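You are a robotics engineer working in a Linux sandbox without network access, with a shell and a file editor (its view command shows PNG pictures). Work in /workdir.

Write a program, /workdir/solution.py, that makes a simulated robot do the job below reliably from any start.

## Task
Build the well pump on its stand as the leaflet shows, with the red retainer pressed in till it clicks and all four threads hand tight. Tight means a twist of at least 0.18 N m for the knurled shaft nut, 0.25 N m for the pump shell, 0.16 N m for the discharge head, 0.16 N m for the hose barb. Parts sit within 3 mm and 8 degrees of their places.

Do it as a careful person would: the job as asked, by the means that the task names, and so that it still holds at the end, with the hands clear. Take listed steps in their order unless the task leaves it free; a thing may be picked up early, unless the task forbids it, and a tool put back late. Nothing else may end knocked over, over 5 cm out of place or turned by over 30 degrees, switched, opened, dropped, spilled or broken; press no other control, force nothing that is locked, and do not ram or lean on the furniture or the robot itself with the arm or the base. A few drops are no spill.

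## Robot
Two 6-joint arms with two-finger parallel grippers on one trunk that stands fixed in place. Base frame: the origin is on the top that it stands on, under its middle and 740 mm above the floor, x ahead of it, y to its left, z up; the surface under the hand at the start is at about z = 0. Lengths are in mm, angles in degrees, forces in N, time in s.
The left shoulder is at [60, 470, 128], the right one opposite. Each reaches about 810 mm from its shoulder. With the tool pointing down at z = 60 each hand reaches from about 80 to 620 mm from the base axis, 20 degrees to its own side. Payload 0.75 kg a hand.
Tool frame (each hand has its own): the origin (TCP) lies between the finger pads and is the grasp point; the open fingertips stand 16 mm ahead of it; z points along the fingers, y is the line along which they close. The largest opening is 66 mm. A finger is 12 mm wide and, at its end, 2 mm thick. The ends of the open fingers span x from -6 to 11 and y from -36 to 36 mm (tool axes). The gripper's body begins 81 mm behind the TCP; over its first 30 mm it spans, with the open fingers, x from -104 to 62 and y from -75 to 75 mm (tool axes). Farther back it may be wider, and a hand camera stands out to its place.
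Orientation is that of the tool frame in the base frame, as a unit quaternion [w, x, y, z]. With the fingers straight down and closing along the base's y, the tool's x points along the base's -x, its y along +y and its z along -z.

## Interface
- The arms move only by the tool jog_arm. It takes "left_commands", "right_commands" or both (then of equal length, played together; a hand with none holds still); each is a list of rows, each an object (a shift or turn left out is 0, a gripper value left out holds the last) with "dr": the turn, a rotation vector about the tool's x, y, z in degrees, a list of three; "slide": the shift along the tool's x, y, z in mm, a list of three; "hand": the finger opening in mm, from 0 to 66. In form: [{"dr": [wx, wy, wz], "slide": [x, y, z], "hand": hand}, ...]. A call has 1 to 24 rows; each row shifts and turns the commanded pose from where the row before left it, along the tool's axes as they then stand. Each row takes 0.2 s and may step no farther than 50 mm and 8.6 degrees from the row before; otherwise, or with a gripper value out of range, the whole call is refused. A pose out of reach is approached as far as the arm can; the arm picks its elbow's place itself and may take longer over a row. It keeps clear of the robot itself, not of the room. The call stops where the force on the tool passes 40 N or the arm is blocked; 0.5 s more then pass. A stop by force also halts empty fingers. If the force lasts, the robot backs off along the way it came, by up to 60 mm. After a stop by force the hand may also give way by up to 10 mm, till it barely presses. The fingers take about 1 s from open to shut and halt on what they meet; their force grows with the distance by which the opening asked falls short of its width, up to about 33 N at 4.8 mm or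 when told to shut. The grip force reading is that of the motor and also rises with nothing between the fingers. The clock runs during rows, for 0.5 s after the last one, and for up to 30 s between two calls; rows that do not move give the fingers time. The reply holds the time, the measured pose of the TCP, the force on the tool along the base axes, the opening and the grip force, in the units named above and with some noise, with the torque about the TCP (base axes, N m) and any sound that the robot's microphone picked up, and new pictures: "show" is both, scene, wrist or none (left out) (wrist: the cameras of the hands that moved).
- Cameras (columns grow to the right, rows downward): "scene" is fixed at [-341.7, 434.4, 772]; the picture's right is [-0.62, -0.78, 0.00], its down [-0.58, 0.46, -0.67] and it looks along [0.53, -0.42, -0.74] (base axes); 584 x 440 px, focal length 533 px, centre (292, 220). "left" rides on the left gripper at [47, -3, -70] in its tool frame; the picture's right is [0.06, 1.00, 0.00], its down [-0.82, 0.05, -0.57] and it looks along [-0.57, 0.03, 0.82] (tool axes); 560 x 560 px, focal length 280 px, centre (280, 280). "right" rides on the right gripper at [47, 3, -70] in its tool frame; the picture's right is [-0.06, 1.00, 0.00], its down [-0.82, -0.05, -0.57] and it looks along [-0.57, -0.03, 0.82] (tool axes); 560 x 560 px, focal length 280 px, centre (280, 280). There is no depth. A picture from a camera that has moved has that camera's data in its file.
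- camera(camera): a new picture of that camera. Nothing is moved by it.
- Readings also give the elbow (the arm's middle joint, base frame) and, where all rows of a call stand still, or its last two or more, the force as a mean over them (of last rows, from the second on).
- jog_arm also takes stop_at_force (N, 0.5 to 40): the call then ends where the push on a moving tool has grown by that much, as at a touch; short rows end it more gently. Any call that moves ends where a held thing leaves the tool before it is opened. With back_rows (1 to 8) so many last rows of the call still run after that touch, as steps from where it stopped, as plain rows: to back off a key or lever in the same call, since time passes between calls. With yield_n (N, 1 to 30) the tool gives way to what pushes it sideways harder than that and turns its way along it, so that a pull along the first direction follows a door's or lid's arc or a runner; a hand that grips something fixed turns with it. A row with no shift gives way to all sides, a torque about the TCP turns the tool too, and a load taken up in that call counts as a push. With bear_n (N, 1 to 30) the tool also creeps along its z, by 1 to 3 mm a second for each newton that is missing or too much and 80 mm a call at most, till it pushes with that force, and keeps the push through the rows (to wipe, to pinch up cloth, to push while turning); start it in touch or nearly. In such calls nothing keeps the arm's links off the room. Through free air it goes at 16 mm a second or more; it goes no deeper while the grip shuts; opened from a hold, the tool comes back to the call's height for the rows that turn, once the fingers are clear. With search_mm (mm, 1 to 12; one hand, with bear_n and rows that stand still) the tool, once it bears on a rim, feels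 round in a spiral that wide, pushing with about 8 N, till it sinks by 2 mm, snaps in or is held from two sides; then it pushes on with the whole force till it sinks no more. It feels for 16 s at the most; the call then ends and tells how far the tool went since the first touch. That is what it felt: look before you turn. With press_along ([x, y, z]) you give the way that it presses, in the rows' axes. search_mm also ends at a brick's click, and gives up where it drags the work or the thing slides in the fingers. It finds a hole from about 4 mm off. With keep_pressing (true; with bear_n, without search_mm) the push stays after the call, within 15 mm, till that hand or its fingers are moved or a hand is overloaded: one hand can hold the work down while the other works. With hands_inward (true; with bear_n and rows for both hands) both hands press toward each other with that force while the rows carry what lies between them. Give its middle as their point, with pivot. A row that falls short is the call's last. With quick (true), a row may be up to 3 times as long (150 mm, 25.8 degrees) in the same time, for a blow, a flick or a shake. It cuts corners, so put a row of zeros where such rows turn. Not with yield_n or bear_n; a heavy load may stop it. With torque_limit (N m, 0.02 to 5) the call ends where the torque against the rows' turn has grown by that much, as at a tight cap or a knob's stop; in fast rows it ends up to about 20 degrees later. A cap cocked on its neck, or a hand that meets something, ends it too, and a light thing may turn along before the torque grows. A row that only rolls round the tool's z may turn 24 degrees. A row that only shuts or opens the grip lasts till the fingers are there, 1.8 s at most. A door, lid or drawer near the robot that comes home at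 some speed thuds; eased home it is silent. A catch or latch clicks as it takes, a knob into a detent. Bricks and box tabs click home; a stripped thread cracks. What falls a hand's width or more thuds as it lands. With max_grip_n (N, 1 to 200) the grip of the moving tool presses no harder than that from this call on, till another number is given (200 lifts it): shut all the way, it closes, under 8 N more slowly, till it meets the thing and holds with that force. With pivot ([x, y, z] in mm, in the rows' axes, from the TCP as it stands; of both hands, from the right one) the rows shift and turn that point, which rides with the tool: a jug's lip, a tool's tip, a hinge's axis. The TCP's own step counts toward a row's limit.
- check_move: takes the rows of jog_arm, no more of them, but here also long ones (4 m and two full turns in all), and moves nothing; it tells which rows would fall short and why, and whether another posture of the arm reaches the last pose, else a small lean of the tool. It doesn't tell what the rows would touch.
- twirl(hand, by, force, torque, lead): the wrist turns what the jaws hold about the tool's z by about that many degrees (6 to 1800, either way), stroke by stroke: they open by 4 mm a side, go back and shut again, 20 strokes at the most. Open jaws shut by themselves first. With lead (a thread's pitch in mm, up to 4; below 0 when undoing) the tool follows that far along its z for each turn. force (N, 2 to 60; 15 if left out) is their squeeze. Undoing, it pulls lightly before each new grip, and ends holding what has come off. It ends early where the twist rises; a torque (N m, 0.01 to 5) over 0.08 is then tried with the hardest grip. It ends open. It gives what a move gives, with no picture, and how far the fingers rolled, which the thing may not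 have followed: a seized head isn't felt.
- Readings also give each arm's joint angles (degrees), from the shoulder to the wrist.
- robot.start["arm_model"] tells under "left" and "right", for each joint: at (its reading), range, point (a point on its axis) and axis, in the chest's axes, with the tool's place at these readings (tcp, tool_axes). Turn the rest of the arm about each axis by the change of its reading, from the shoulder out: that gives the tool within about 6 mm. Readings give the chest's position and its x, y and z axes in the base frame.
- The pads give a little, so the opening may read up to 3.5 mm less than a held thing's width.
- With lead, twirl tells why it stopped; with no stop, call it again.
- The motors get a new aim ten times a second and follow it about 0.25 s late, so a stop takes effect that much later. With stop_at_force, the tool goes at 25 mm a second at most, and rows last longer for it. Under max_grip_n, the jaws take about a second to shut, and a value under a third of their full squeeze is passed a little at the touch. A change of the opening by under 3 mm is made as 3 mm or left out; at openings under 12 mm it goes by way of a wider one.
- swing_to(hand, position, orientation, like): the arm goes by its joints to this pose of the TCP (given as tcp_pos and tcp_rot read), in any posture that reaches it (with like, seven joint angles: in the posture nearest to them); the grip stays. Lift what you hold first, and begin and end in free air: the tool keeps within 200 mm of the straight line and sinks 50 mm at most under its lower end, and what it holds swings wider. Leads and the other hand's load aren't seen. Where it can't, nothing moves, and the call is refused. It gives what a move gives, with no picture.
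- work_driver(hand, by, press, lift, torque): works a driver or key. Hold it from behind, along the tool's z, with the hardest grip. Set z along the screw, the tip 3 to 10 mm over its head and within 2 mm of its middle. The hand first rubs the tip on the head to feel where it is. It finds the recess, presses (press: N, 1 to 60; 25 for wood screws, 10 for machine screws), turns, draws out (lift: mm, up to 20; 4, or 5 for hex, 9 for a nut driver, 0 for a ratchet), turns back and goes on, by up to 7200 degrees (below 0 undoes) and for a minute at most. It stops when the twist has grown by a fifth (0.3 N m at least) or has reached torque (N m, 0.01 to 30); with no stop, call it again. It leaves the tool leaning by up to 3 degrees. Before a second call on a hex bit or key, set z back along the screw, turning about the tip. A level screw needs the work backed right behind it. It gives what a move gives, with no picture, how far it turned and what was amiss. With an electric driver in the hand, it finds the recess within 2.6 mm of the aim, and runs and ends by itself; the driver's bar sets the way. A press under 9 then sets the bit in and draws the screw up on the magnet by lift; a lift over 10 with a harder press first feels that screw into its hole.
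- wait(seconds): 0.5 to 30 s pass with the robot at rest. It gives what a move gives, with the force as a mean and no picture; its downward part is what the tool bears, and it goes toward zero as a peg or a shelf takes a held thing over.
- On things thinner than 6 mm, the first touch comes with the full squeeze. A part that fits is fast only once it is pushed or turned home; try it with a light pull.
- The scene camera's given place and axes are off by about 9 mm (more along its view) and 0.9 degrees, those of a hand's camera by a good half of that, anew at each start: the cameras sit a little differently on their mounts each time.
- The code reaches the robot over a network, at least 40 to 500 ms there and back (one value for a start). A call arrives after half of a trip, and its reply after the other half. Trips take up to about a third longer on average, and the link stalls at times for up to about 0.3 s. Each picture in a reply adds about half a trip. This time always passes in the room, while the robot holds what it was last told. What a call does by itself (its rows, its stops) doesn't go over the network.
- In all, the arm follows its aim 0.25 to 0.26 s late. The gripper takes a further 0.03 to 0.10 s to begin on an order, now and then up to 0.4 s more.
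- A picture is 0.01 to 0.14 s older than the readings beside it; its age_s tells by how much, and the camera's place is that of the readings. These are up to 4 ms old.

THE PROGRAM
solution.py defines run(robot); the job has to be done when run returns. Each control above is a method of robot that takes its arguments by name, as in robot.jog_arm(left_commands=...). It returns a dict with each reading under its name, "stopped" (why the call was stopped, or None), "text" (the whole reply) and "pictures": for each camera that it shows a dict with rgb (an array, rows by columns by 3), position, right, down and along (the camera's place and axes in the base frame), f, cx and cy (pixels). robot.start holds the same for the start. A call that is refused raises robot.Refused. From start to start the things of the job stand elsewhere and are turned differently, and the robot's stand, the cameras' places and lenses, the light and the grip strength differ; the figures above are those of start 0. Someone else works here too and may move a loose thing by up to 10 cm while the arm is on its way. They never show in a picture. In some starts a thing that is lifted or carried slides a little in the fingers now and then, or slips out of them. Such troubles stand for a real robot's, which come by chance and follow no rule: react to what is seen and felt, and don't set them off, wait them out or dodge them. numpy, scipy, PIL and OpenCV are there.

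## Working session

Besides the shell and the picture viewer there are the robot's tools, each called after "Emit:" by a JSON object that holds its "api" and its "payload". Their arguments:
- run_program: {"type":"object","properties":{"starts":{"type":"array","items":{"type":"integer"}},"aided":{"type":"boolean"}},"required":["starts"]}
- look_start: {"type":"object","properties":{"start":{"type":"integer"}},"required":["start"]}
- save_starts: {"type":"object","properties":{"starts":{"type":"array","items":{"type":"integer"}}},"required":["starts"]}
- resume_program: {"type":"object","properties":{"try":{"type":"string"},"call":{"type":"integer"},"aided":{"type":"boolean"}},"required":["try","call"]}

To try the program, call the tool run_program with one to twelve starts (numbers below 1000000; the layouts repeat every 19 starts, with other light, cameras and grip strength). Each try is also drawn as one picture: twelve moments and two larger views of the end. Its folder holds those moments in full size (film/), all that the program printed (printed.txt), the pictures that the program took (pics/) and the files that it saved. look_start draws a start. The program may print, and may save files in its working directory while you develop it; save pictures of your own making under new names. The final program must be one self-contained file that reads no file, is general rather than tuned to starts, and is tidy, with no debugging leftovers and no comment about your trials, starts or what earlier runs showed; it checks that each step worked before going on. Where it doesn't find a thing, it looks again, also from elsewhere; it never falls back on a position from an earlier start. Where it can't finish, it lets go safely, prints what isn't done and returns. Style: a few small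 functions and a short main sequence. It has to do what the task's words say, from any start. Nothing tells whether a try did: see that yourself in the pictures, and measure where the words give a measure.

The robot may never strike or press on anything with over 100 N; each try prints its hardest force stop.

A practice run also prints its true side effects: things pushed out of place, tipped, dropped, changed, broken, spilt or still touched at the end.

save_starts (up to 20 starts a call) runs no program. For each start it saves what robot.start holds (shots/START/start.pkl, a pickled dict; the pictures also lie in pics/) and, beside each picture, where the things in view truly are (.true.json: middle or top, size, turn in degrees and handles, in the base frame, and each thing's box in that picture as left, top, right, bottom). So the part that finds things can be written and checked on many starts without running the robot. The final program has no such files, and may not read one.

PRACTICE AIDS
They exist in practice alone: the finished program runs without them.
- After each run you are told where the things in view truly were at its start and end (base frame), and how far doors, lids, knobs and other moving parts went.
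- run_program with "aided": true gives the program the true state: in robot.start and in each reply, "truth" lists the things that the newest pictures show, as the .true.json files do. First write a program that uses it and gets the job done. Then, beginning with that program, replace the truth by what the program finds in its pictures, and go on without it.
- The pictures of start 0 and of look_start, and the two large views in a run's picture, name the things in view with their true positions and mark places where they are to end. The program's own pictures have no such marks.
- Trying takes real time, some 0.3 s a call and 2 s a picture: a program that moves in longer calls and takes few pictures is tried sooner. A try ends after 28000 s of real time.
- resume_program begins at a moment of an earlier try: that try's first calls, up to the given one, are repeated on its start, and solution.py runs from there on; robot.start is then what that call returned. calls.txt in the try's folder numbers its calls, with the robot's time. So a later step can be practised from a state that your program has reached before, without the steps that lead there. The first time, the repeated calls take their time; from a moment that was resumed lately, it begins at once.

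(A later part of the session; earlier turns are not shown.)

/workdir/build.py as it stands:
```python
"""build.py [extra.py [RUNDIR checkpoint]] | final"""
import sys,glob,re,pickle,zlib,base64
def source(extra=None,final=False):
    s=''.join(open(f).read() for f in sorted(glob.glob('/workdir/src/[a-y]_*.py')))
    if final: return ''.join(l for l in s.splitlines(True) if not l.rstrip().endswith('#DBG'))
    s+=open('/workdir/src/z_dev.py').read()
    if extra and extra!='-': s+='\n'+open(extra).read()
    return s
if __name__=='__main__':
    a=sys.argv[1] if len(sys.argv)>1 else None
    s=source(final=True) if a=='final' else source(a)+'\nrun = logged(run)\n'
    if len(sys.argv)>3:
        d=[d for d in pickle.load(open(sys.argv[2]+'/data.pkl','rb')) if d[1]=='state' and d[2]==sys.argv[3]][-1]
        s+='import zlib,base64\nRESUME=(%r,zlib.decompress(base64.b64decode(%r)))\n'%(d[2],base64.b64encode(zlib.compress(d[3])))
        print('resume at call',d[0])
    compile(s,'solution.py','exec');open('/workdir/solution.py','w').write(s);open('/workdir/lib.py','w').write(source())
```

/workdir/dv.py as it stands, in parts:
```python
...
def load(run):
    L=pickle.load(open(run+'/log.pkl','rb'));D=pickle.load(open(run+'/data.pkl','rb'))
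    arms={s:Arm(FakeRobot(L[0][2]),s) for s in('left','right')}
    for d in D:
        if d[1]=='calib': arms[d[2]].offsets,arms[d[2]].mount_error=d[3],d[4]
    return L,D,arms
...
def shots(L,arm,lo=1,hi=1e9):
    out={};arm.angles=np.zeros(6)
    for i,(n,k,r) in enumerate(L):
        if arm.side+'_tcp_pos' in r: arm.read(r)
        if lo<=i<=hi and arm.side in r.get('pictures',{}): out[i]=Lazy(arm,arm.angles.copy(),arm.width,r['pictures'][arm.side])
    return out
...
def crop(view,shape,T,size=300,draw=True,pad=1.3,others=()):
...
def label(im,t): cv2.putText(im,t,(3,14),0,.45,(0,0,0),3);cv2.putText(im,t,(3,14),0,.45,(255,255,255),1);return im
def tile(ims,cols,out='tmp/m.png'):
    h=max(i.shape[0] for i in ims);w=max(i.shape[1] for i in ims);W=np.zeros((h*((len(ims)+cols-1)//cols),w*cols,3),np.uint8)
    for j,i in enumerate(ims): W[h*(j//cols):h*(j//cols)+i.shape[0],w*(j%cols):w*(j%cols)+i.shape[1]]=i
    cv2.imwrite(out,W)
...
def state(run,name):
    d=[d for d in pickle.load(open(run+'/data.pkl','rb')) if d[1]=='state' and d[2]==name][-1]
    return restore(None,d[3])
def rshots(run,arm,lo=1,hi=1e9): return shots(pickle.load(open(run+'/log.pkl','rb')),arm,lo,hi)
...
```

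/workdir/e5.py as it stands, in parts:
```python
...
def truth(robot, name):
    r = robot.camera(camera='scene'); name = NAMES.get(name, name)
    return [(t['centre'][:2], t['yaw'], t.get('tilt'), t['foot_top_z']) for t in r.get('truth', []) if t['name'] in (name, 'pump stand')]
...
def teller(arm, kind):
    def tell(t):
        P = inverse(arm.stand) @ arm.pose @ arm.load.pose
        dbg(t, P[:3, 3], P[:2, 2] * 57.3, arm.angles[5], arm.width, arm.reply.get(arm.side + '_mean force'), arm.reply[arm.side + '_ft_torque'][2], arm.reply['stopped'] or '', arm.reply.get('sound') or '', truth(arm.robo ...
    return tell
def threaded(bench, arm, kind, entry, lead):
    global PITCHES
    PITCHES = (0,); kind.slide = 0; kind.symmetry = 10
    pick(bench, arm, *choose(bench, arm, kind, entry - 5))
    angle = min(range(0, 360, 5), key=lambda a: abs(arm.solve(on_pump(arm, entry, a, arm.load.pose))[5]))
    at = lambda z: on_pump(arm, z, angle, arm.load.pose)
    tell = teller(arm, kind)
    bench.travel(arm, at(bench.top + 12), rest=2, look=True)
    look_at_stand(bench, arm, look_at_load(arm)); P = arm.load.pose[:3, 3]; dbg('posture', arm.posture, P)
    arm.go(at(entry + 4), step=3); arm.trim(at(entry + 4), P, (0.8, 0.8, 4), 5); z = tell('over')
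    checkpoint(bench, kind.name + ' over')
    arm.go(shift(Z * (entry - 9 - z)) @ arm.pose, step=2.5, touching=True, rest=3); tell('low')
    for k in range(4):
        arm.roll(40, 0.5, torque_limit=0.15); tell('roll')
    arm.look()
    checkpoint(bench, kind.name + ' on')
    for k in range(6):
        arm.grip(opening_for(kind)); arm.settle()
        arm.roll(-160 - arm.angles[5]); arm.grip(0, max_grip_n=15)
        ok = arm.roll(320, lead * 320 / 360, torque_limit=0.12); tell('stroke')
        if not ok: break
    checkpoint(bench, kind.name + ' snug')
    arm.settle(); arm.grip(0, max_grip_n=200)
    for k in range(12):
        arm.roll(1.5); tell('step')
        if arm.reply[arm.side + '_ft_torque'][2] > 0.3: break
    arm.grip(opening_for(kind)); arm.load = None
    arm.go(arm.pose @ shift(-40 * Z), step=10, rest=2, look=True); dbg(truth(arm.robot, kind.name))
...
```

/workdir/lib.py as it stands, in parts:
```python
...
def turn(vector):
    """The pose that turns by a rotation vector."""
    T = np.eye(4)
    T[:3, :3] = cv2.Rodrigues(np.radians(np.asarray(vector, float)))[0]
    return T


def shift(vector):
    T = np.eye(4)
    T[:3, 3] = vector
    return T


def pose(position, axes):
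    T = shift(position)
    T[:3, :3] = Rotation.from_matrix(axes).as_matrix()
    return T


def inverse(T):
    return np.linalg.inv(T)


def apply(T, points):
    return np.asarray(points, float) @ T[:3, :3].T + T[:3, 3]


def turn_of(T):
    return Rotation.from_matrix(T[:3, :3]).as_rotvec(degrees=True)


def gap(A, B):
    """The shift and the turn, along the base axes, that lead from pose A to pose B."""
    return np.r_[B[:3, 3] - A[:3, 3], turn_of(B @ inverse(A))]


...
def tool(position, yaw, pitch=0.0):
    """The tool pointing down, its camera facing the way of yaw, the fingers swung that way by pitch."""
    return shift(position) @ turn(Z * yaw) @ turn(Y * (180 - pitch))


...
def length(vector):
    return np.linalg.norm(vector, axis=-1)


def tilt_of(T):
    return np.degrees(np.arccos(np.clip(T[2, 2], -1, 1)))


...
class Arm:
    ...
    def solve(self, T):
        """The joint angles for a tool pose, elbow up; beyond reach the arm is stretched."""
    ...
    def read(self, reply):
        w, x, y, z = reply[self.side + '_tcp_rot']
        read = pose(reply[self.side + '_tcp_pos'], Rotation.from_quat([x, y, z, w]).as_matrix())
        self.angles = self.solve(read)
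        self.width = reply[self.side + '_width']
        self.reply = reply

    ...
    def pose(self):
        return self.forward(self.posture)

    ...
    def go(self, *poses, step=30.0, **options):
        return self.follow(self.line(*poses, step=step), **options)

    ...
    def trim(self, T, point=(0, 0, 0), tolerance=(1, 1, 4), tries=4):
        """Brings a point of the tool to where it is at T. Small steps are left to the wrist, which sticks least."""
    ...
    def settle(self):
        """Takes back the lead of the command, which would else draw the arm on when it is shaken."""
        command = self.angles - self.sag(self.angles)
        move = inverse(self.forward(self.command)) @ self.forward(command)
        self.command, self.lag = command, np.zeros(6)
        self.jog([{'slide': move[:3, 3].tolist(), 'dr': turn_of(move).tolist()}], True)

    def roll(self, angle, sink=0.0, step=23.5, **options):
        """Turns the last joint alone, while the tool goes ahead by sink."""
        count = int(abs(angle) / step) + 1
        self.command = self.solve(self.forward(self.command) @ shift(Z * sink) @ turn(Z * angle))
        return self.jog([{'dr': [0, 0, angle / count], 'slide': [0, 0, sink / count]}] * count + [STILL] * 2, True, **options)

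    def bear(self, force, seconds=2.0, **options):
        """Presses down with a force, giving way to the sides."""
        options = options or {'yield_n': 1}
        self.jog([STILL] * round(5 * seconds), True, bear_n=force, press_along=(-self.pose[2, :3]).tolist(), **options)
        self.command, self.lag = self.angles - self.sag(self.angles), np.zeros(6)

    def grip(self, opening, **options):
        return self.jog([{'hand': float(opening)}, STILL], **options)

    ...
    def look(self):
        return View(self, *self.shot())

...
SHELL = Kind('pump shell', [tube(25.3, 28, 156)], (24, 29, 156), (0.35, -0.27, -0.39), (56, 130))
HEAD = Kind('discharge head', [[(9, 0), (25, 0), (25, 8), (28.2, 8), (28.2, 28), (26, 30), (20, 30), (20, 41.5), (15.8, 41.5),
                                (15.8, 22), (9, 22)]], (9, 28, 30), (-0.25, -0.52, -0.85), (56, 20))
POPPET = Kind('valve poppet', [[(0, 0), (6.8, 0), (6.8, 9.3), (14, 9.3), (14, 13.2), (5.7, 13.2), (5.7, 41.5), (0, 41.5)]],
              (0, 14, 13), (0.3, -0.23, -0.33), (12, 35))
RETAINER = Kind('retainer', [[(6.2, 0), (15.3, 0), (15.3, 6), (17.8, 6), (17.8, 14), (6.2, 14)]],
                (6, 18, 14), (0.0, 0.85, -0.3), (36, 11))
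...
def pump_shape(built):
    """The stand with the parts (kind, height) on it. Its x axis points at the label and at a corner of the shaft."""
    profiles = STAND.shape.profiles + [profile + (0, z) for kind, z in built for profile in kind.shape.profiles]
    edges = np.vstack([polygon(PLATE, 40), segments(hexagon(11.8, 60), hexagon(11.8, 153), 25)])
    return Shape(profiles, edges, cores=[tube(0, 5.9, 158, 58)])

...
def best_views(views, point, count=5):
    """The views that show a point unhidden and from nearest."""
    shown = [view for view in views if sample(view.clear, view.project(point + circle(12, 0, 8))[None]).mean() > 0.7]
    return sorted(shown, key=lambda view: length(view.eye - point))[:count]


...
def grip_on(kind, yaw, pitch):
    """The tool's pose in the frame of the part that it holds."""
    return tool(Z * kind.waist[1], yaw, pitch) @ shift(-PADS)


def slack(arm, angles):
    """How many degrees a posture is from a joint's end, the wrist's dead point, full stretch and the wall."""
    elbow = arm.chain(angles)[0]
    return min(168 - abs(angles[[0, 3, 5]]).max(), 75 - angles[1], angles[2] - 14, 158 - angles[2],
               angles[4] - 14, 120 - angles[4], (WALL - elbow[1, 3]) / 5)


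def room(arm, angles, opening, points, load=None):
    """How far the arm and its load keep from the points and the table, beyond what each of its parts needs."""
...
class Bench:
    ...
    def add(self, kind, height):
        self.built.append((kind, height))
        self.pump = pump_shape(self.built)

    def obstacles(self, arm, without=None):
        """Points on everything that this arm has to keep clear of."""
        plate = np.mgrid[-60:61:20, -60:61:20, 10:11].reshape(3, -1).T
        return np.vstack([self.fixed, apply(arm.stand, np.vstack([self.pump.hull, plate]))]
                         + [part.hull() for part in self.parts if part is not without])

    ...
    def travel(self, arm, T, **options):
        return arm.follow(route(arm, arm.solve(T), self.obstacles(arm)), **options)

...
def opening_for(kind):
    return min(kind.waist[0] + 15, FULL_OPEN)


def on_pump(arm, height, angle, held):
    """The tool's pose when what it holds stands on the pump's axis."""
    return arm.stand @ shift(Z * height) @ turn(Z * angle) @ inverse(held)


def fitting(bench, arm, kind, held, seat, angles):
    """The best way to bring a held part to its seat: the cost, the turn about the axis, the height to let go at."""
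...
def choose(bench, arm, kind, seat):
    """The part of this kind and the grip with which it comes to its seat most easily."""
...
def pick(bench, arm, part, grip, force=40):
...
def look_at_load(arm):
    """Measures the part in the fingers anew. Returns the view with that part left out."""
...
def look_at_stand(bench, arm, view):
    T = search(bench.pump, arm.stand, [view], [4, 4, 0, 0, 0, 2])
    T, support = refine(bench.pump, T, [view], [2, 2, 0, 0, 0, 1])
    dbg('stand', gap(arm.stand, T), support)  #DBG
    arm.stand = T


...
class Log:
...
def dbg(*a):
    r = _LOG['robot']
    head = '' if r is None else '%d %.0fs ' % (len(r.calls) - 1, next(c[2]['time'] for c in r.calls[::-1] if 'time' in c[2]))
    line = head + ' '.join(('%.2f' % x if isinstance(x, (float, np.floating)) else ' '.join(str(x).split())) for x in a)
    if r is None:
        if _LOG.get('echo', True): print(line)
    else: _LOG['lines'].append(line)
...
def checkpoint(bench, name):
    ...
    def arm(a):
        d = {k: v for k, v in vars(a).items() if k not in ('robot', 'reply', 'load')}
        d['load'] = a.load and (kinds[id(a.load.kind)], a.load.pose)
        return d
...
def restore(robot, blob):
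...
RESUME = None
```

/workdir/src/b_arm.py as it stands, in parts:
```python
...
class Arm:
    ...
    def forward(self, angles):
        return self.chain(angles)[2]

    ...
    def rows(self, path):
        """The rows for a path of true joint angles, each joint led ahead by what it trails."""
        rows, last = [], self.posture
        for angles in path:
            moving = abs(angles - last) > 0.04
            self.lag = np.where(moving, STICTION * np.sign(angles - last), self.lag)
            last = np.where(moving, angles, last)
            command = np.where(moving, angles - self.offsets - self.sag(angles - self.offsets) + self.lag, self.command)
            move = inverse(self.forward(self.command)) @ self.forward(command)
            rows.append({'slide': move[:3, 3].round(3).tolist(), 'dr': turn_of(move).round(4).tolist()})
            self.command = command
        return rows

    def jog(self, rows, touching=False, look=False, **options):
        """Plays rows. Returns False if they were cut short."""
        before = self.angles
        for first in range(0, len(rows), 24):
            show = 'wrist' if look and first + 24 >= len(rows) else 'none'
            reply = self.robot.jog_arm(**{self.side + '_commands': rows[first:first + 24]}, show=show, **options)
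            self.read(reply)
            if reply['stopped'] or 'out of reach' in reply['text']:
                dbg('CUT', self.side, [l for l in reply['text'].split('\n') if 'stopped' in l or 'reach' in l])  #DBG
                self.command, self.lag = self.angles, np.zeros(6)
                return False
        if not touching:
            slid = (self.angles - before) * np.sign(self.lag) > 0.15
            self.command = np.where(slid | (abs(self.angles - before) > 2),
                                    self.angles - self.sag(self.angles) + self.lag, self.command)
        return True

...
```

View /workdir/tmp/m.png

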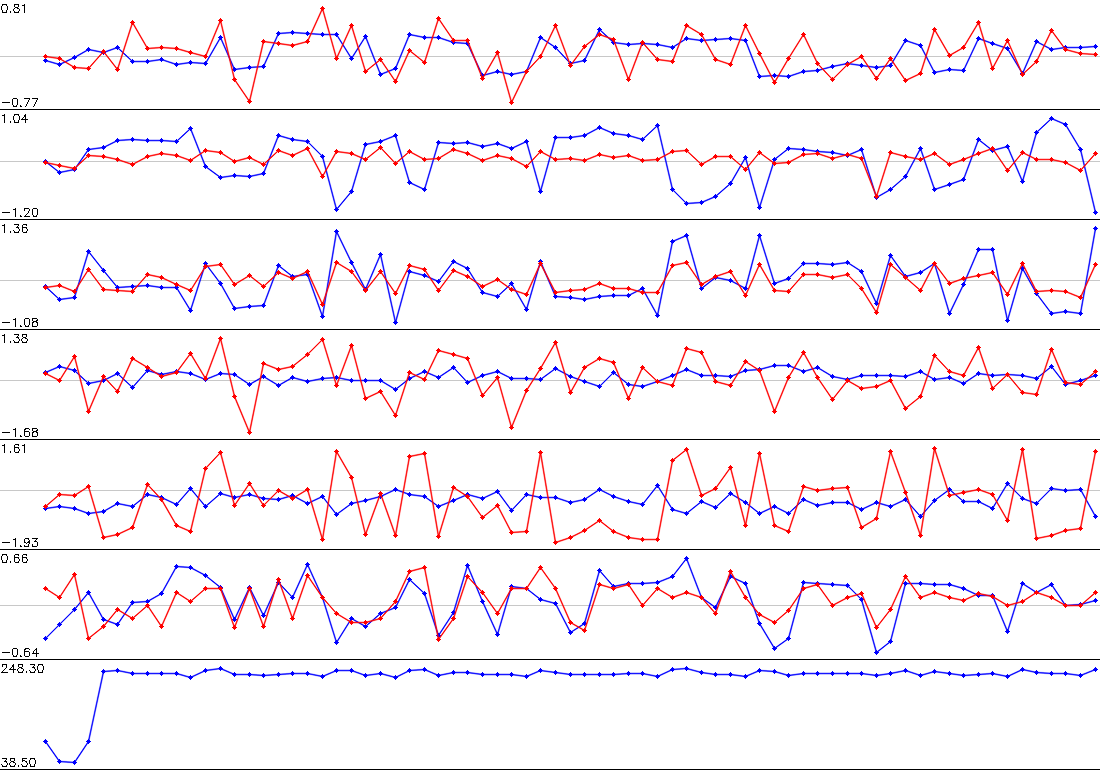

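```bash
cd /workdir
python - <<'E'
s=open('/workdir/e6.py').read()
s=s.replace("arm.grip(opening_for(kind)); arm.settle()\n        arm.roll(-160 - arm.angles[5]); arm.grip(0, max_grip_n=15)",
"arm.grip(opening_for(kind)); arm.roll(-160 - arm.angles[5])\n        G = tool(apply(arm.stand, Z * (entry - 6 - lead * k + kind.waist[1] + 11)), 0); G = min((G @ turn(Z * a) for a in range(360)), key=lambda T: length(gap(T, arm.pose)))\n        arm.trim(G, (0, 0, 11), (1.2, 1.2, 3)); arm.grip(0, max_grip_n=15)")
s=s.replace("arm.settle(); arm.grip(0, max_grip_n=200)\n","arm.grip(0, max_grip_n=200)\n")
s+='''
def dropped(bench, arm, kind, entry, seat, forces):
    global PITCHES
    PITCHES = (0, 10, 20); kind.slide = 0; kind.symmetry = 10
    pick(bench, arm, *choose(bench, arm, kind, seat))
    cost, angle, height = fitting(bench, arm, kind, arm.load.pose, seat, range(0, 360, 10))
    at = lambda z: on_pump(arm, z, angle, arm.load.pose)
    tell = teller(arm, kind)
    bench.travel(arm, at(bench.top + 12), rest=2, look=True)
    look_at_stand(bench, arm, look_at_load(arm)); P = arm.load.pose[:3, 3]; dbg('posture', arm.posture, P)
    arm.go(at(entry + 4), step=3); arm.trim(at(entry + 4), P, (0.8, 0.8, 4), 5); z = tell('over'); arm.look()
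    checkpoint(bench, kind.name + ' over')
    arm.go(shift(Z * (seat - 4 - z)) @ arm.pose, step=2.5, touching=True, rest=3); tell('low'); arm.look()
    checkpoint(bench, kind.name + ' low')
    for force in forces:
        arm.bear(force, 2); tell('bear %d' % force)
    arm.look()
    arm.grip(opening_for(kind)); arm.load = None
    arm.go(arm.pose @ shift(-40 * Z), step=10, rest=2, look=True); dbg(truth(arm.robot, kind.name))
    bench.add(kind, seat); look_at_stand(bench, arm, arm.look())
'''
open('/workdir/e6.py','w').write(s)
E
cat e6.py > e5.py; cat >> e5.py <<'E'
def run(robot):
    bench = restore(robot, RESUME[1]); arm = bench.right
    bench.built[-1] = (HEAD, 190); bench.pump = pump_shape(bench.built)
    dropped(bench, arm, POPPET, 232, 203, ())
    checkpoint(bench, 'retainer')
    dropped(bench, arm, RETAINER, 244, 225, (4, 10, 16, 22, 28, 1))
    checkpoint(bench, 'barb')
E
OMP_NUM_THREADS=1 python build.py e5.py runs/030_start0 poppet
```

```text
resume at call 61
```

Emit:
{"api": "resume_program", "payload": {"try": "030_start0", "call": 477, "aided": true}}

```text
start 0: the program ran to its end; ended at 861 s after 1 calls; force stops 0; side effects: none; picture: runs/031_start0/film.png
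truly, at the start (base frame, mm): pump stand middle [195.0, -36.0, 93.0], turned -82.0 degrees; impeller middle [95.0, 284.0, 18.0], turned 66.0 degrees; diffuser middle [243.0, 352.0, 17.0], turned 162.0 degrees; impeller middle [97.0, 215.0, 18.0], turned -90.0 degrees; diffuser middle [247.0, 215.0, 19.0], turned -90.0 degrees; impeller middle [114.0, 119.0, 18.0], turned 12.0 degrees; diffuser middle [247.0, 133.0, 19.0], turned -90.0 degrees; impeller middle [29.0, 321.0, 18.0], turned -173.0 degrees; diffuser middle [173.0, 297.0, 19.0], turned -90.0 degrees; impeller middle [23.0, 215.0, 18.0], turned -90.0 degrees; diffuser middle [173.0, 215.0, 19.0], turned -90.0 degrees; inlet screen middle [61.0, -181.0, 21.0], turned -61.0 degrees; bearing sleeve middle [173.0, 160.0, 14.0], turned 19.0 degrees; valve poppet middle [129.0, -181.0, 29.0], turned -89.0 degrees; knurled shaft nut middle [-12.0, 127.0, 14.0], turned 169.0 degrees; pump shell middle [220.0, -269.0, 86.0], turned -89.0 degrees
truly, at the end (base frame, mm): pump stand middle [194.0, -35.0, 93.0], turned -89.0 degrees; inlet screen middle [194.0, -35.0, 31.0], turned -21.0 degrees; valve poppet middle [129.0, -181.0, 29.0], turned -89.0 degrees; knurled shaft nut middle [194.0, -35.0, 178.0], turned 100.0 degrees; pump shell middle [194.0, -35.0, 122.0], turned -98.0 degrees; discharge head middle [194.0, -35.0, 211.0], turned -89.0 degrees; valve retainer middle [12.0, -324.0, 12.0], turned -44.0 degrees; hose barb middle [219.0, -179.0, 37.0], turned -89.0 degrees; stage board middle [135.0, 215.0, 4.0], turned -90.0 degrees; well pump leaflet middle [453.0, -58.0, 133.0], turned -76.0 degrees; casing board middle [129.0, -226.0, 7.0], turned -89.0 degrees
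           ~~~~~~~~~~~~^^
Refused: row 1 steps farther than a row can; nothing moved
```

```bash
cd /workdir && grep -v trim runs/031_start0/dbg.txt | cut -c1-260 | sed 's/\.0\b//g; s/, \[0, 186\]//'
```

```text
0 860s choose valve poppet [ 126.95 -182.31 6.75] 4.93 110 0
0 860s route 22
0 860s Traceback (most recent call last): File "solution.py", line 1014, in run try: main(robot) ~~~~^^^^^^^ File "solution.py", line 1105, in run dropped(bench, arm, POPPET, 232, 203, ()) ~~~~~~~^^^^^^^^^^^^^^^^^^^^^^^^^^^^^^^^^^ File "solution.py", line 1086
```

```bash
cd /workdir && python - <<'E'
s=open('src/b_arm.py').read()
old=s[s.index("            move = inverse(self.forward(self.command)) @ self.forward(command)\n            rows.append"):s.index("    def jog(")]
new='''            rows += self.rows_to(command)
        return rows

    def rows_to(self, command):
        """The row that leads the command to these angles, or several where one would be too long."""
        move = inverse(self.forward(self.command)) @ self.forward(command)
        if length(move[:3, 3]) > 49 or length(turn_of(move)) > 8.4:
            return self.rows_to((self.command + command) / 2) + self.rows_to(command)
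        self.command = command
        return [{'slide': move[:3, 3].tolist(), 'dr': turn_of(move).tolist()}]

'''
s=s.replace(old,new)
open('src/b_arm.py','w').write(s)
E
OMP_NUM_THREADS=1 python build.py e5.py runs/030_start0 poppet
```

```text
resume at call 61
```

Emit:
{"api": "resume_program", "payload": {"try": "030_start0", "call": 477, "aided": true}}

```text
start 0: the program ran to its end; ended at 890 s after 19 calls; force stops 0; side effects: none; picture: runs/032_start0/film.png
truly, at the start (base frame, mm): pump stand middle [195.0, -36.0, 93.0], turned -82.0 degrees; impeller middle [95.0, 284.0, 18.0], turned 66.0 degrees; diffuser middle [243.0, 352.0, 17.0], turned 162.0 degrees; impeller middle [97.0, 215.0, 18.0], turned -90.0 degrees; diffuser middle [247.0, 215.0, 19.0], turned -90.0 degrees; impeller middle [114.0, 119.0, 18.0], turned 12.0 degrees; diffuser middle [247.0, 133.0, 19.0], turned -90.0 degrees; impeller middle [29.0, 321.0, 18.0], turned -173.0 degrees; diffuser middle [173.0, 297.0, 19.0], turned -90.0 degrees; impeller middle [23.0, 215.0, 18.0], turned -90.0 degrees; diffuser middle [173.0, 215.0, 19.0], turned -90.0 degrees; inlet screen middle [61.0, -181.0, 21.0], turned -61.0 degrees; bearing sleeve middle [173.0, 160.0, 14.0], turned 19.0 degrees; valve poppet middle [129.0, -181.0, 29.0], turned -89.0 degrees; knurled shaft nut middle [-12.0, 127.0, 14.0], turned 169.0 degrees; pump shell middle [220.0, -269.0, 86.0], turned -89.0 degrees
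truly, at the end (base frame, mm): pump stand middle [194.0, -35.0, 93.0], turned -89.0 degrees; inlet screen middle [194.0, -35.0, 31.0], turned -21.0 degrees; valve poppet middle [194.0, -35.0, 225.0], turned -119.0 degrees; pump shell middle [194.0, -35.0, 122.0], turned -98.0 degrees; discharge head middle [194.0, -35.0, 211.0], turned -89.0 degrees; valve retainer middle [12.0, -324.0, 12.0], turned -44.0 degrees; hose barb middle [219.0, -179.0, 37.0], turned -89.0 degrees; stage board middle [135.0, 215.0, 4.0], turned -90.0 degrees; well pump leaflet middle [453.0, -58.0, 133.0], turned -76.0 degrees; casing board middle [129.0, -226.0, 7.0], turned -89.0 degrees
                  ~~~~~~^^^^^^^^^^^^^^^^^^^^^^^^
  File "solution.py", line 895, in choose
    raise Trouble('the %s cannot be gripped' % kind.name)
<run_path>.Trouble: the retainer cannot be gripped
```

```bash
cd /workdir && grep -v trim runs/032_start0/dbg.txt | cut -c1-260 | sed 's/\.0\b//g; s/, \[0, 186\]//'
```

```text
0 860s choose valve poppet [ 126.95 -182.31 6.75] 4.93 110 0
0 860s route 22
2 868s look valve poppet [-0.08 0.3 -0.4 -0.55 -1.17 0.01] 0.56
3 870s look valve poppet [-0.26 -0.15 0.83 0.55 1.16 0.01] 0.59
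8 875s gripped 10.40 [ 0.85 -1.3 -1.67 -0.04 0.13 -0.02]
9 876s route 56
10 880s load [ 0.19 -0.1 -0.74 1.02 -0.11 0.01] 0.64 10.40
10 880s stand [ 0.29 1.2 0. -0. 0. 0.06] 0.68
10 880s posture [ 72.57 37.31 29.28 -0.2 113.5 -8.35] [ 4.69 -0.02 46.94]
12 882s over [ 0.31 -0.3 234.63] [ 0.27 -0.27] -10.27 10.40 None 0.03   [([194, -35], -89, 0), ([194, -34], -119, 1, [234, 276])]
13 882s ===== valve poppet over
15 886s low [ 0.6 0.35 204.62] [0.15 0.23] -10.14 10.40 [1.22, 4.46, 5.66] 0.00   [([194, -35], -89, 0), ([194, -35], -119, 0, [204, 246])]
16 886s ===== valve poppet low
19 889s [([194, -35], -89, 0), ([194, -35], -119, 0, [204, 246])]
19 889s stand [-0.11 -0.04 0. -0. 0. -0.12] 0.68
19 889s ===== retainer
19 889s choose retainer [ 8.68 -320.27 7.52] inf 0 0
19 889s Traceback (most recent call last): File "solution.py", line 1020, in run try: main(robot) ~~~~^^^^^^^ File "solution.py", line 1113, in run dropped(bench, arm, RETAINER, 244, 225, (4, 10, 16, 22, 28, 1)) ~~~~~~~^^^^^^^^^^^^^^^^^^^^^^^^^^^^^^^^^^^^^^^^^
```

```bash
cd /workdir && cat > t5.py <<'E'
from dv import *
b=state('runs/032_start0','retainer');arm=b.right
p=[p for p in b.parts if p.kind is RETAINER][0];print(p.pose,tilt_of(p.pose))
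print([t for t in truth(0) if 'retainer' in t['name']])
for pitch in (0,20):
  for yaw in range(0,360,45):
    T=p.pose@grip_on(RETAINER,yaw,pitch);a=arm.solve(T);print(pitch,yaw,a.round(),round(slack(arm,a)),round(room(arm,a,51,b.obstacles(arm,p))))
S=rshots('runs/018_start0',arm);V=best_views([s() for s in S.values()],p.pose[:3,3],6)
tile([crop(v,RETAINER.shape,p.pose,330,pad=3) for v in V],3)
for s in range(19):
    print(s,[(t['name'][:9],t['centre'],t.get('tilt')) for t in truth(s) if t.get('tilt',0)>3 and 'leaflet' not in t['name']])
E
OMP_NUM_THREADS=1 python t5.py | sed 's/\.0\b//g'
```

```text
[[   1.     -0.01    0.01    8.68]
 [   0.02    0.91   -0.41 -320.27]
 [  -0.01    0.41    0.91    7.52]
 [   0.      0.      0.      1.  ]] 24.355829993891497
[]
0 0 [128. -34. 159. -24.  38. 144.] -1 -19
0 45 [128. -34. 159. -24.  37.  99.] -1 -12
0 90 [129. -33. 158. -24.  37.  55.] 0 -13
0 135 [130. -33. 158. -25.  37.  12.] 0 -12
0 180 [132. -33. 159. -26.  38. -31.] -1 -14
0 225 [132. -33. 159. -26.  38. -76.] -1 -12
0 270 [ 131.  -34.  159.  -25.   38. -122.] -1 -35
0 315 [ 130.  -34.  159.  -24.   38. -169.] -1 -31
20 0 [ 152.  -12.  151.  -38.   54. -178.] -10 -9
20 45 [170. -14. 159. -51.  56. 164.] -2 -20
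20 90 [180. -30. 168. -56.  57. 127.] -12 -46
20 135 [ 88. -58. 170.  30.  34. -71.] -12 -42
20 180 [  72.  -34.  162.   41.   43. -141.] -4 -21
20 225 [  90.  -24.  153.   21.   43. -153.] 5 -8
20 270 [ 111.  -18.  148.   -2.   46. -158.] 10 -24
20 315 [ 133.  -14.  147.  -22.   51. -166.] 2 -27
0 [('diffuser', [243, 352, 17], 14)]
1 [('diffuser', [238, 358, 16], 11), ('pump shel', [199, -348, 28], 90)]
2 [('inlet scr', [-20, -186, 18], 10)]
3 [('inlet scr', [6, -148, 19], 13)]
4 [('diffuser', [267, 358, 16], 11), ('knurled s', [-1, 81, 11], 23)]
5 [('inlet scr', [-16, -159, 18], 11)]
6 [('inlet scr', [1, -155, 19], 13), ('pump shel', [201, -329, 34], 95)]
7 [('diffuser', [293, 350, 15], 10), ('inlet scr', [-26, -198, 17], 9)]
8 []
9 [('diffuser', [291, 316, 18], 17)]
10 [('diffuser', [295, 301, 17], 15), ('inlet scr', [-15, -183, 18], 11)]
11 [('diffuser', [267, 348, 17], 14), ('inlet scr', [-19, -171, 18], 10), ('pump shel', [225, -293, 36], 90)]
12 [('diffuser', [297, 297, 17], 14), ('impeller', [117, 85, 17], 22), ('pump shel', [206, -283, 36], 90)]
13 []
14 [('diffuser', [249, 322, 16], 13), ('impeller', [-21, 359, 14], 13)]
15 []
16 [('diffuser', [273, 353, 16], 12)]
17 []
18 [('pump shel', [166, -279, 36], 90)]
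```

View /workdir/tmp/m.png

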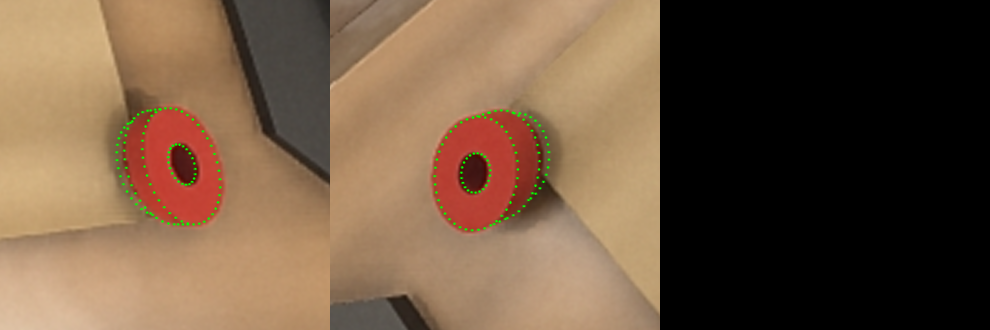

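```bash
cd /workdir
cat > t5.py <<'E'
from dv import *
ims=[]
for s in (1,6,11,12,18):
    L,D,A=load(f'runs/006_start{s}');t=[t for t in truth(s) if t['name']=='pump shell'][0];print(s,t['centre'],t['yaw'],[ (t['name'],t['centre'],t.get('size'),t['yaw']) for t in truth(s) if 'board' in t['name']])
    b=pickle.load(open(f'tmp/bench{s}.pkl','rb'))
    V=[x() for x in shots(L,b.right).values()];c=np.array(t['centre'],float)
    for v in best_views(V,c,3): ims.append(label(crop(v,SHELL.shape,shift(c-78*Z),260,False,1.4),str(s)))
tile([ims[3*i+j] for j in range(3) for i in range(5)],5)
E
OMP_NUM_THREADS=1 python t5.py | sed 's/\.0\b//g'
```

```text
1 [199, -348, 28] 2 []
6 [201, -329, 34] -166 []
11 [225, -293, 36] 152 []
12 [206, -283, 36] 140 []
18 [166, -279, 36] 136 []
```

View /workdir/tmp/m.png

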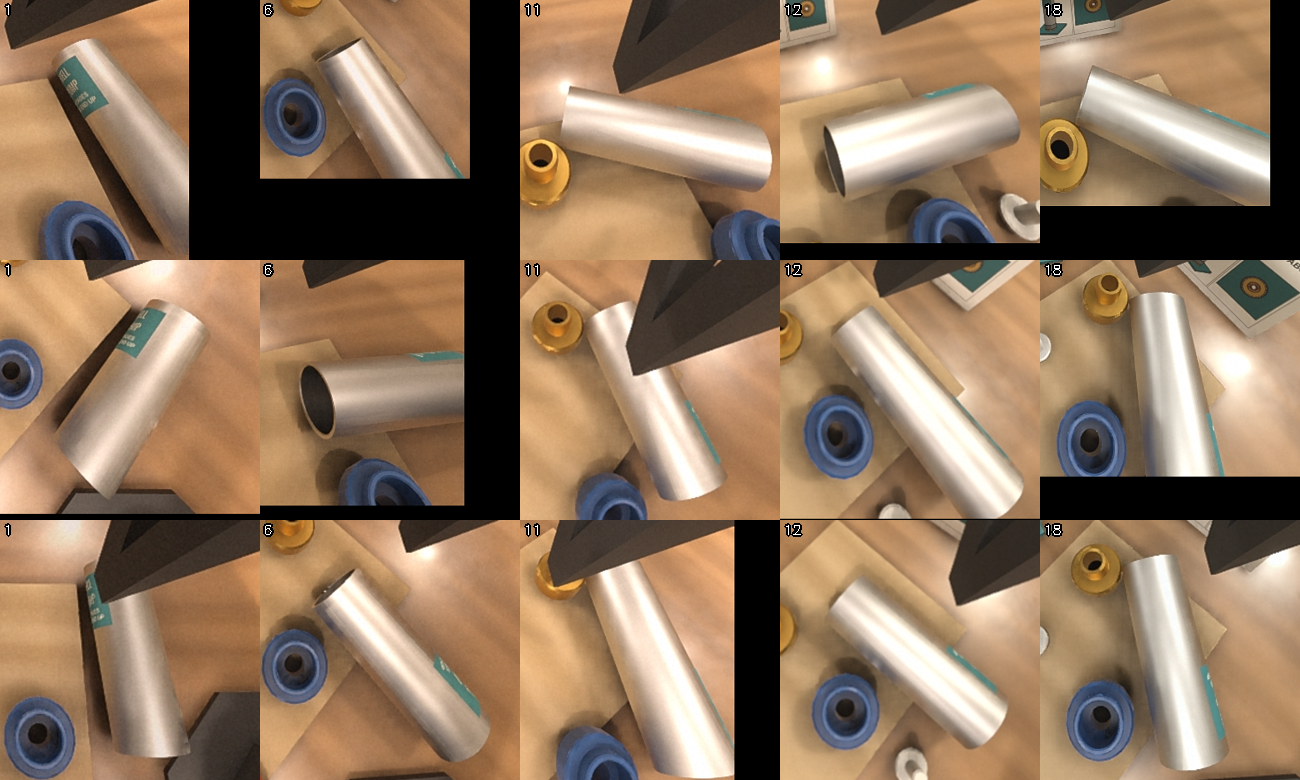

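```bash
cd /workdir && grep -E "SEAT|in hand|choose| 28 | 12 | 1 " runs/020_start0/dbg.txt | cut -c1-170 | sed 's/\.0\b//g' | head -50; grep -v trim runs/024_start0/dbg.txt | sed -n '/= shell/,$p' | cut -c1-200 | sed 's/\.0\b//g'; python - <<'E'
import pickle,numpy as np
P=np.array([[*(s:=pickle.load(open(f'/workdir/shots/{k}/start.pkl','rb')))['left_tcp_pos'],*s['right_tcp_pos']] for k in range(19)]);print(P.min(0),P.max(0))
E
```

```text
0 258s choose impeller [ 97.46 216.14 9.27] 4.16 40 20
12 283s 12 [ -0.08 0.58 149.26] [ 0.82 -0.95 -0.32] [-1.07, 2.36, 9.21]  [(157, 1, [149, 170]), (-21, 0, [80, 100]), (-142, 0, [60, 80])]
13 286s 28 [ -0.73 2.72 145.85] [ 3.33 -3.98 -0.33] [-1.62, 5.65, 24.92]  [(157, 4, [145, 168]), (-21, 0, [80, 100]), (-142, 0, [60, 80])]
14 290s 28 [ -0.62 2.86 141.85] [ 4.18 -4.84 -0.15] [0.39, -0.16, 28.12]  [(157, 2, [142, 163]), (-21, 0, [80, 100]), (-142, 0, [60, 80])]
15 294s 28 [ -0.67 2.45 120.99] [ 4.54 -5.29 -0.32] [2.95, -5.64, 24.49]  [(157, 1, [121, 142]), (-21, 0, [80, 100]), (-142, 0, [60, 80])]
16 297s 28 [-0.38 2.52 99.1 ] [ 4.59 -5.47 -0.33] [3.39, -4.79, 26.29]  [(156, 1, [100, 120]), (-21, 0, [80, 100]), (-142, 0, [60, 80])]
17 300s 1 [-0.31 1.38 98.9 ] [ 2.53 -2.95 -0.01] [3.4, -8.44, 9.64]  [(156, 0, [100, 120]), (-21, 0, [80, 100]), (-142, 0, [60, 80])]
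18 300s in hand [-0.46 2.14 1.66 4.27 1.1 0.04] 0.56
20 303s SEAT impeller [ 0.32 -0.14 -0.07 -0.45 -1.55 -0.01] 0.48 [(156, 0, [100, 120]), (-21, 0, [80, 100]), (-142, 0, [60, 80])]
20 303s choose diffuser [173.58 216.25 8.44] 4.80 60 20
31 329s 12 [-0.32 1.86 96.39] [ 1.76 -0.73 -0.05] [-0.09, 3.71, 11.39]  [(-13, 0, [77, 100]), (159, 0, [57, 80]), (139, 0, [97, 120])]
32 331s 1 [ 0.19 0.38 96.7 ] [ 1.49 -0.28 -0.08] [0.94, -1.05, 4.74]  [(-13, 0, [77, 100]), (159, 0, [57, 80]), (138, 0, [97, 120])]
33 331s in hand [ 0.02 -0.2 -0.39 1.85 2.31 -0.04] 0.37
35 334s SEAT diffuser [-0.23 0.02 -0.42 0.43 -0.56 -0. ] 0.50 [(-13, 0, [77, 100]), (159, 0, [57, 80]), (138, 0, [97, 120])]
35 334s choose impeller [ 95.4 285.13 9.09] 5.62 100 20
53 366s 12 [ -0.66 0.53 144.66] [ 1.1 0.5 -0.07] [-0.7, 2.98, 8.19]  [(-143, 1, [144, 165]), (156, 0, [100, 120]), (-21, 0, [80, 100]), (-142, 0, [60.
54 370s 28 [ -1. 1.81 120.05] [4.26 0.87 0.06] [-0.94, 6.1, 20.73]  [(-143, 1, [120, 140]), (156, 1, [100, 120]), (-21, 0, [80, 100]), (-142, 0, [60
55 372s 1 [ -1. 1.31 120.19] [3.59 0.69 0.05] [2.31, -4.68, 9.5]  [(-143, 1, [120, 140]), (156, 1, [100, 120]), (-21, 0, [80, 100]), (-142, 0, [60, 
56 372s in hand [-0.72 1.45 0.61 2.86 -0.2 -0.03] 0.55
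58 375s SEAT impeller [-0.13 0.18 0.33 -0.78 0.75 0. ] 0.55 [(-143, 0, [120, 140]), (156, 0, [100, 120]), (-21, 0, [80, 100]), (-142, 0, [60, 80])
58 375s choose diffuser [173.53 298.3 8.42] 5.08 70 30
71 404s 12 [ -0.44 2.38 116.5 ] [ 1.56 -0.95 -0.54] [-1.19, 3.23, 9.58]  [(-13, 0, [77, 100]), (158, 0, [57, 80]), (127, 0, [117, 139]), (138, 0, [97.
72 406s 1 [ -0.77 0.41 116.64] [ 0.8 -0.62 -0.2 ] [0.19, -1.11, 5.33]  [(-13, 0, [77, 100]), (158, 0, [57, 80]), (127, 0, [117, 140]), (138, 0, [97,
73 406s in hand [ 0.13 -0.39 -0.69 4.48 0.76 0. ] 0.39
75 409s SEAT diffuser [-0.01 0.04 -0.44 0.81 -0.25 0.01] 0.47 [(-13, 0, [77, 100]), (158, 0, [57, 80]), (127, 0, [117, 140]), (138, 0, [97, 120])]
75 409s choose impeller [ 29.56 322.08 9.36] 5.73 100 38
85 434s 12 [ -0. 0.21 145.6 ] [ 1.62 0.13 -0.03] [-0.22, 2.74, 7.27]  [(-143, 0, [120, 140]), (156, 0, [100, 120]), (-21, 0, [80, 100]), (-24, 2, [144
86 437s 28 [ -0.13 1.83 140.16] [6.2 0.74 0.07] [-0.26, 6.12, 23.48]  [(-143, 0, [120, 140]), (156, 0, [100, 120]), (-21, 0, [80, 100]), (-25, 0, [140
87 440s 1 [ -0.02 0.94 140.29] [ 3.84 0.35 -0.12] [2.8, -7.14, 8.65]  [(-143, 0, [120, 140]), (156, 0, [100, 120]), (-21, 0, [80, 100]), (-25, 0, [140
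88 440s in hand [-0.38 0.94 -0.09 3.74 1.15 0.01] 0.70
90 443s SEAT impeller [ 0.22 -0.52 -0.03 -0.53 -0.38 0.01] 0.63 [(-143, 0, [120, 140]), (156, 0, [100, 120]), (-21, 0, [80, 100]), (-22, 0, [140, 16
90 443s choose diffuser [243.68 350.95 5.69] 5.79 90 30
104 472s 12 [ -0.57 1.8 136.32] [ 0.75 -0.02 -0.28] [-1.14, 2.63, 10.18]  [(2, 0, [137, 160]), (-13, 0, [77, 100]), (158, 0, [57, 80]), (127, 0, [117.
105 475s 1 [ -0.71 1.06 136.57] [ 0.29 -0.25 -0.1 ] [-0.15, 0.11, 6.31]  [(2, 1, [137, 160]), (-13, 0, [77, 100]), (158, 0, [57, 80]), (127, 0, [117
106 475s in hand [-0.17 0.72 0.25 1.47 0.38 0. ] 0.44
108 477s SEAT diffuser [-0.13 0.4 -0.24 1.49 -0.07 0.01] 0.56 [(2, 0, [137, 160]), (-13, 0, [77, 100]), (158, 0, [57, 80]), (127, 0, [117, 140]), 
108 477s choose bearing sleeve [173.45 161.31 8.58] 4.24 30 20
127 511s 1 [ -0.12 1.07 159.43] [ 1.62 -1.64 0.31] [0.97, 0.16, 4.27]  [(-84, 3, [160, 173])]
128 511s in hand [ 0.34 -0.44 -0.32 0.57 -0.83 0.01] 0.52
130 514s SEAT bearing sleeve [ 0.21 -0.65 -0.51 -1.8 -1.46 0.01] 0.66 [(-84, 1, [160, 172])]
27 682s ===== shell
27 682s choose pump shell [ 216.92 -272.31 6.95] 2.33 50 20
27 682s route 0
28 684s look pump shell [-0.34 -0.11 0.4 -0.11 -0.06 -0. ] 0.60
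29 686s look pump shell [-0.03 0.13 0.14 0.04 -0. -0. ] 0.57
32 690s gripped 54.80 [-0.32 0.39 0.98 -0.19 -0.2 0.68]
33 691s route 3
34 694s load [-1.35 0.38 1.48 -0.05 -0.57 0.01] 0.57 54.80
34 694s stand [-1.03 2.08 0. 0. -0. -1.52] 0.55
35 696s load [ 0.09 0.21 0.27 -0.15 0.21 0.05] 0.59 54.80
35 696s stand [-1.12 -1.94 0. 0. 0. -1.77] 0.43
41 701s over [ 0.15 -0.86 166.59] [ 0.19 -0.15 0.16] None  None [(-83, 0, [0, 186]), (-75, 1, [167, 324])]
41 701s ===== over
43 704s 6 [ -1.85 -3.68 155.5 ] [ 1.25 -1.15 0.19] [0.78, 3.77, 1.45]  None [(-83, 0, [0, 186]), (-74, 1, [156, 313])]
45 707s 6 [ -1.85 -3.87 155.4 ] [ 1.39 -1.22 0.19] [0.12, 2.86, 4.72]  None [(-83, 0, [0, 186]), (-74, 1, [155, 313])]
47 710s 1 [ -0.29 0.09 154.08] [ 0.67 -0.85 0.1 ] [-0.03, -0.19, -2.35]  None [(-83, 0, [0, 186]), (-74, 3, [153, 313])]
48 710s ===== down
51 713s [(-83, 0, [0, 186]), (-82, 0, [50, 206])]
51 713s ===== shellon
60 729s rolled [ 1.53 0.88 294.44] 159.26 0.00 [0.03, -0.03, 0] None [(-83, 0, [0, 186]), (-82, 0, [50, 206])]
66 743s rolled [ 1.8 1.7 291.65] 159.81 0.00 [0.06, 0.03, 0.07] None [(-83, 0, [0, 186]), (-82, 0, [50, 206])]
72 758s rolled [ 1.01 0.05 289.3 ] 159.54 0.00 [0.03, -0.03, 0] None [(-83, 0, [0, 186]), (-82, 0, [50, 206])]
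73 760s ===== end
[ 277.7  209.9  226.8  281.5 -470.3  202. ] [407.5 400.8 344.  396.9   1.8 305.8]
```

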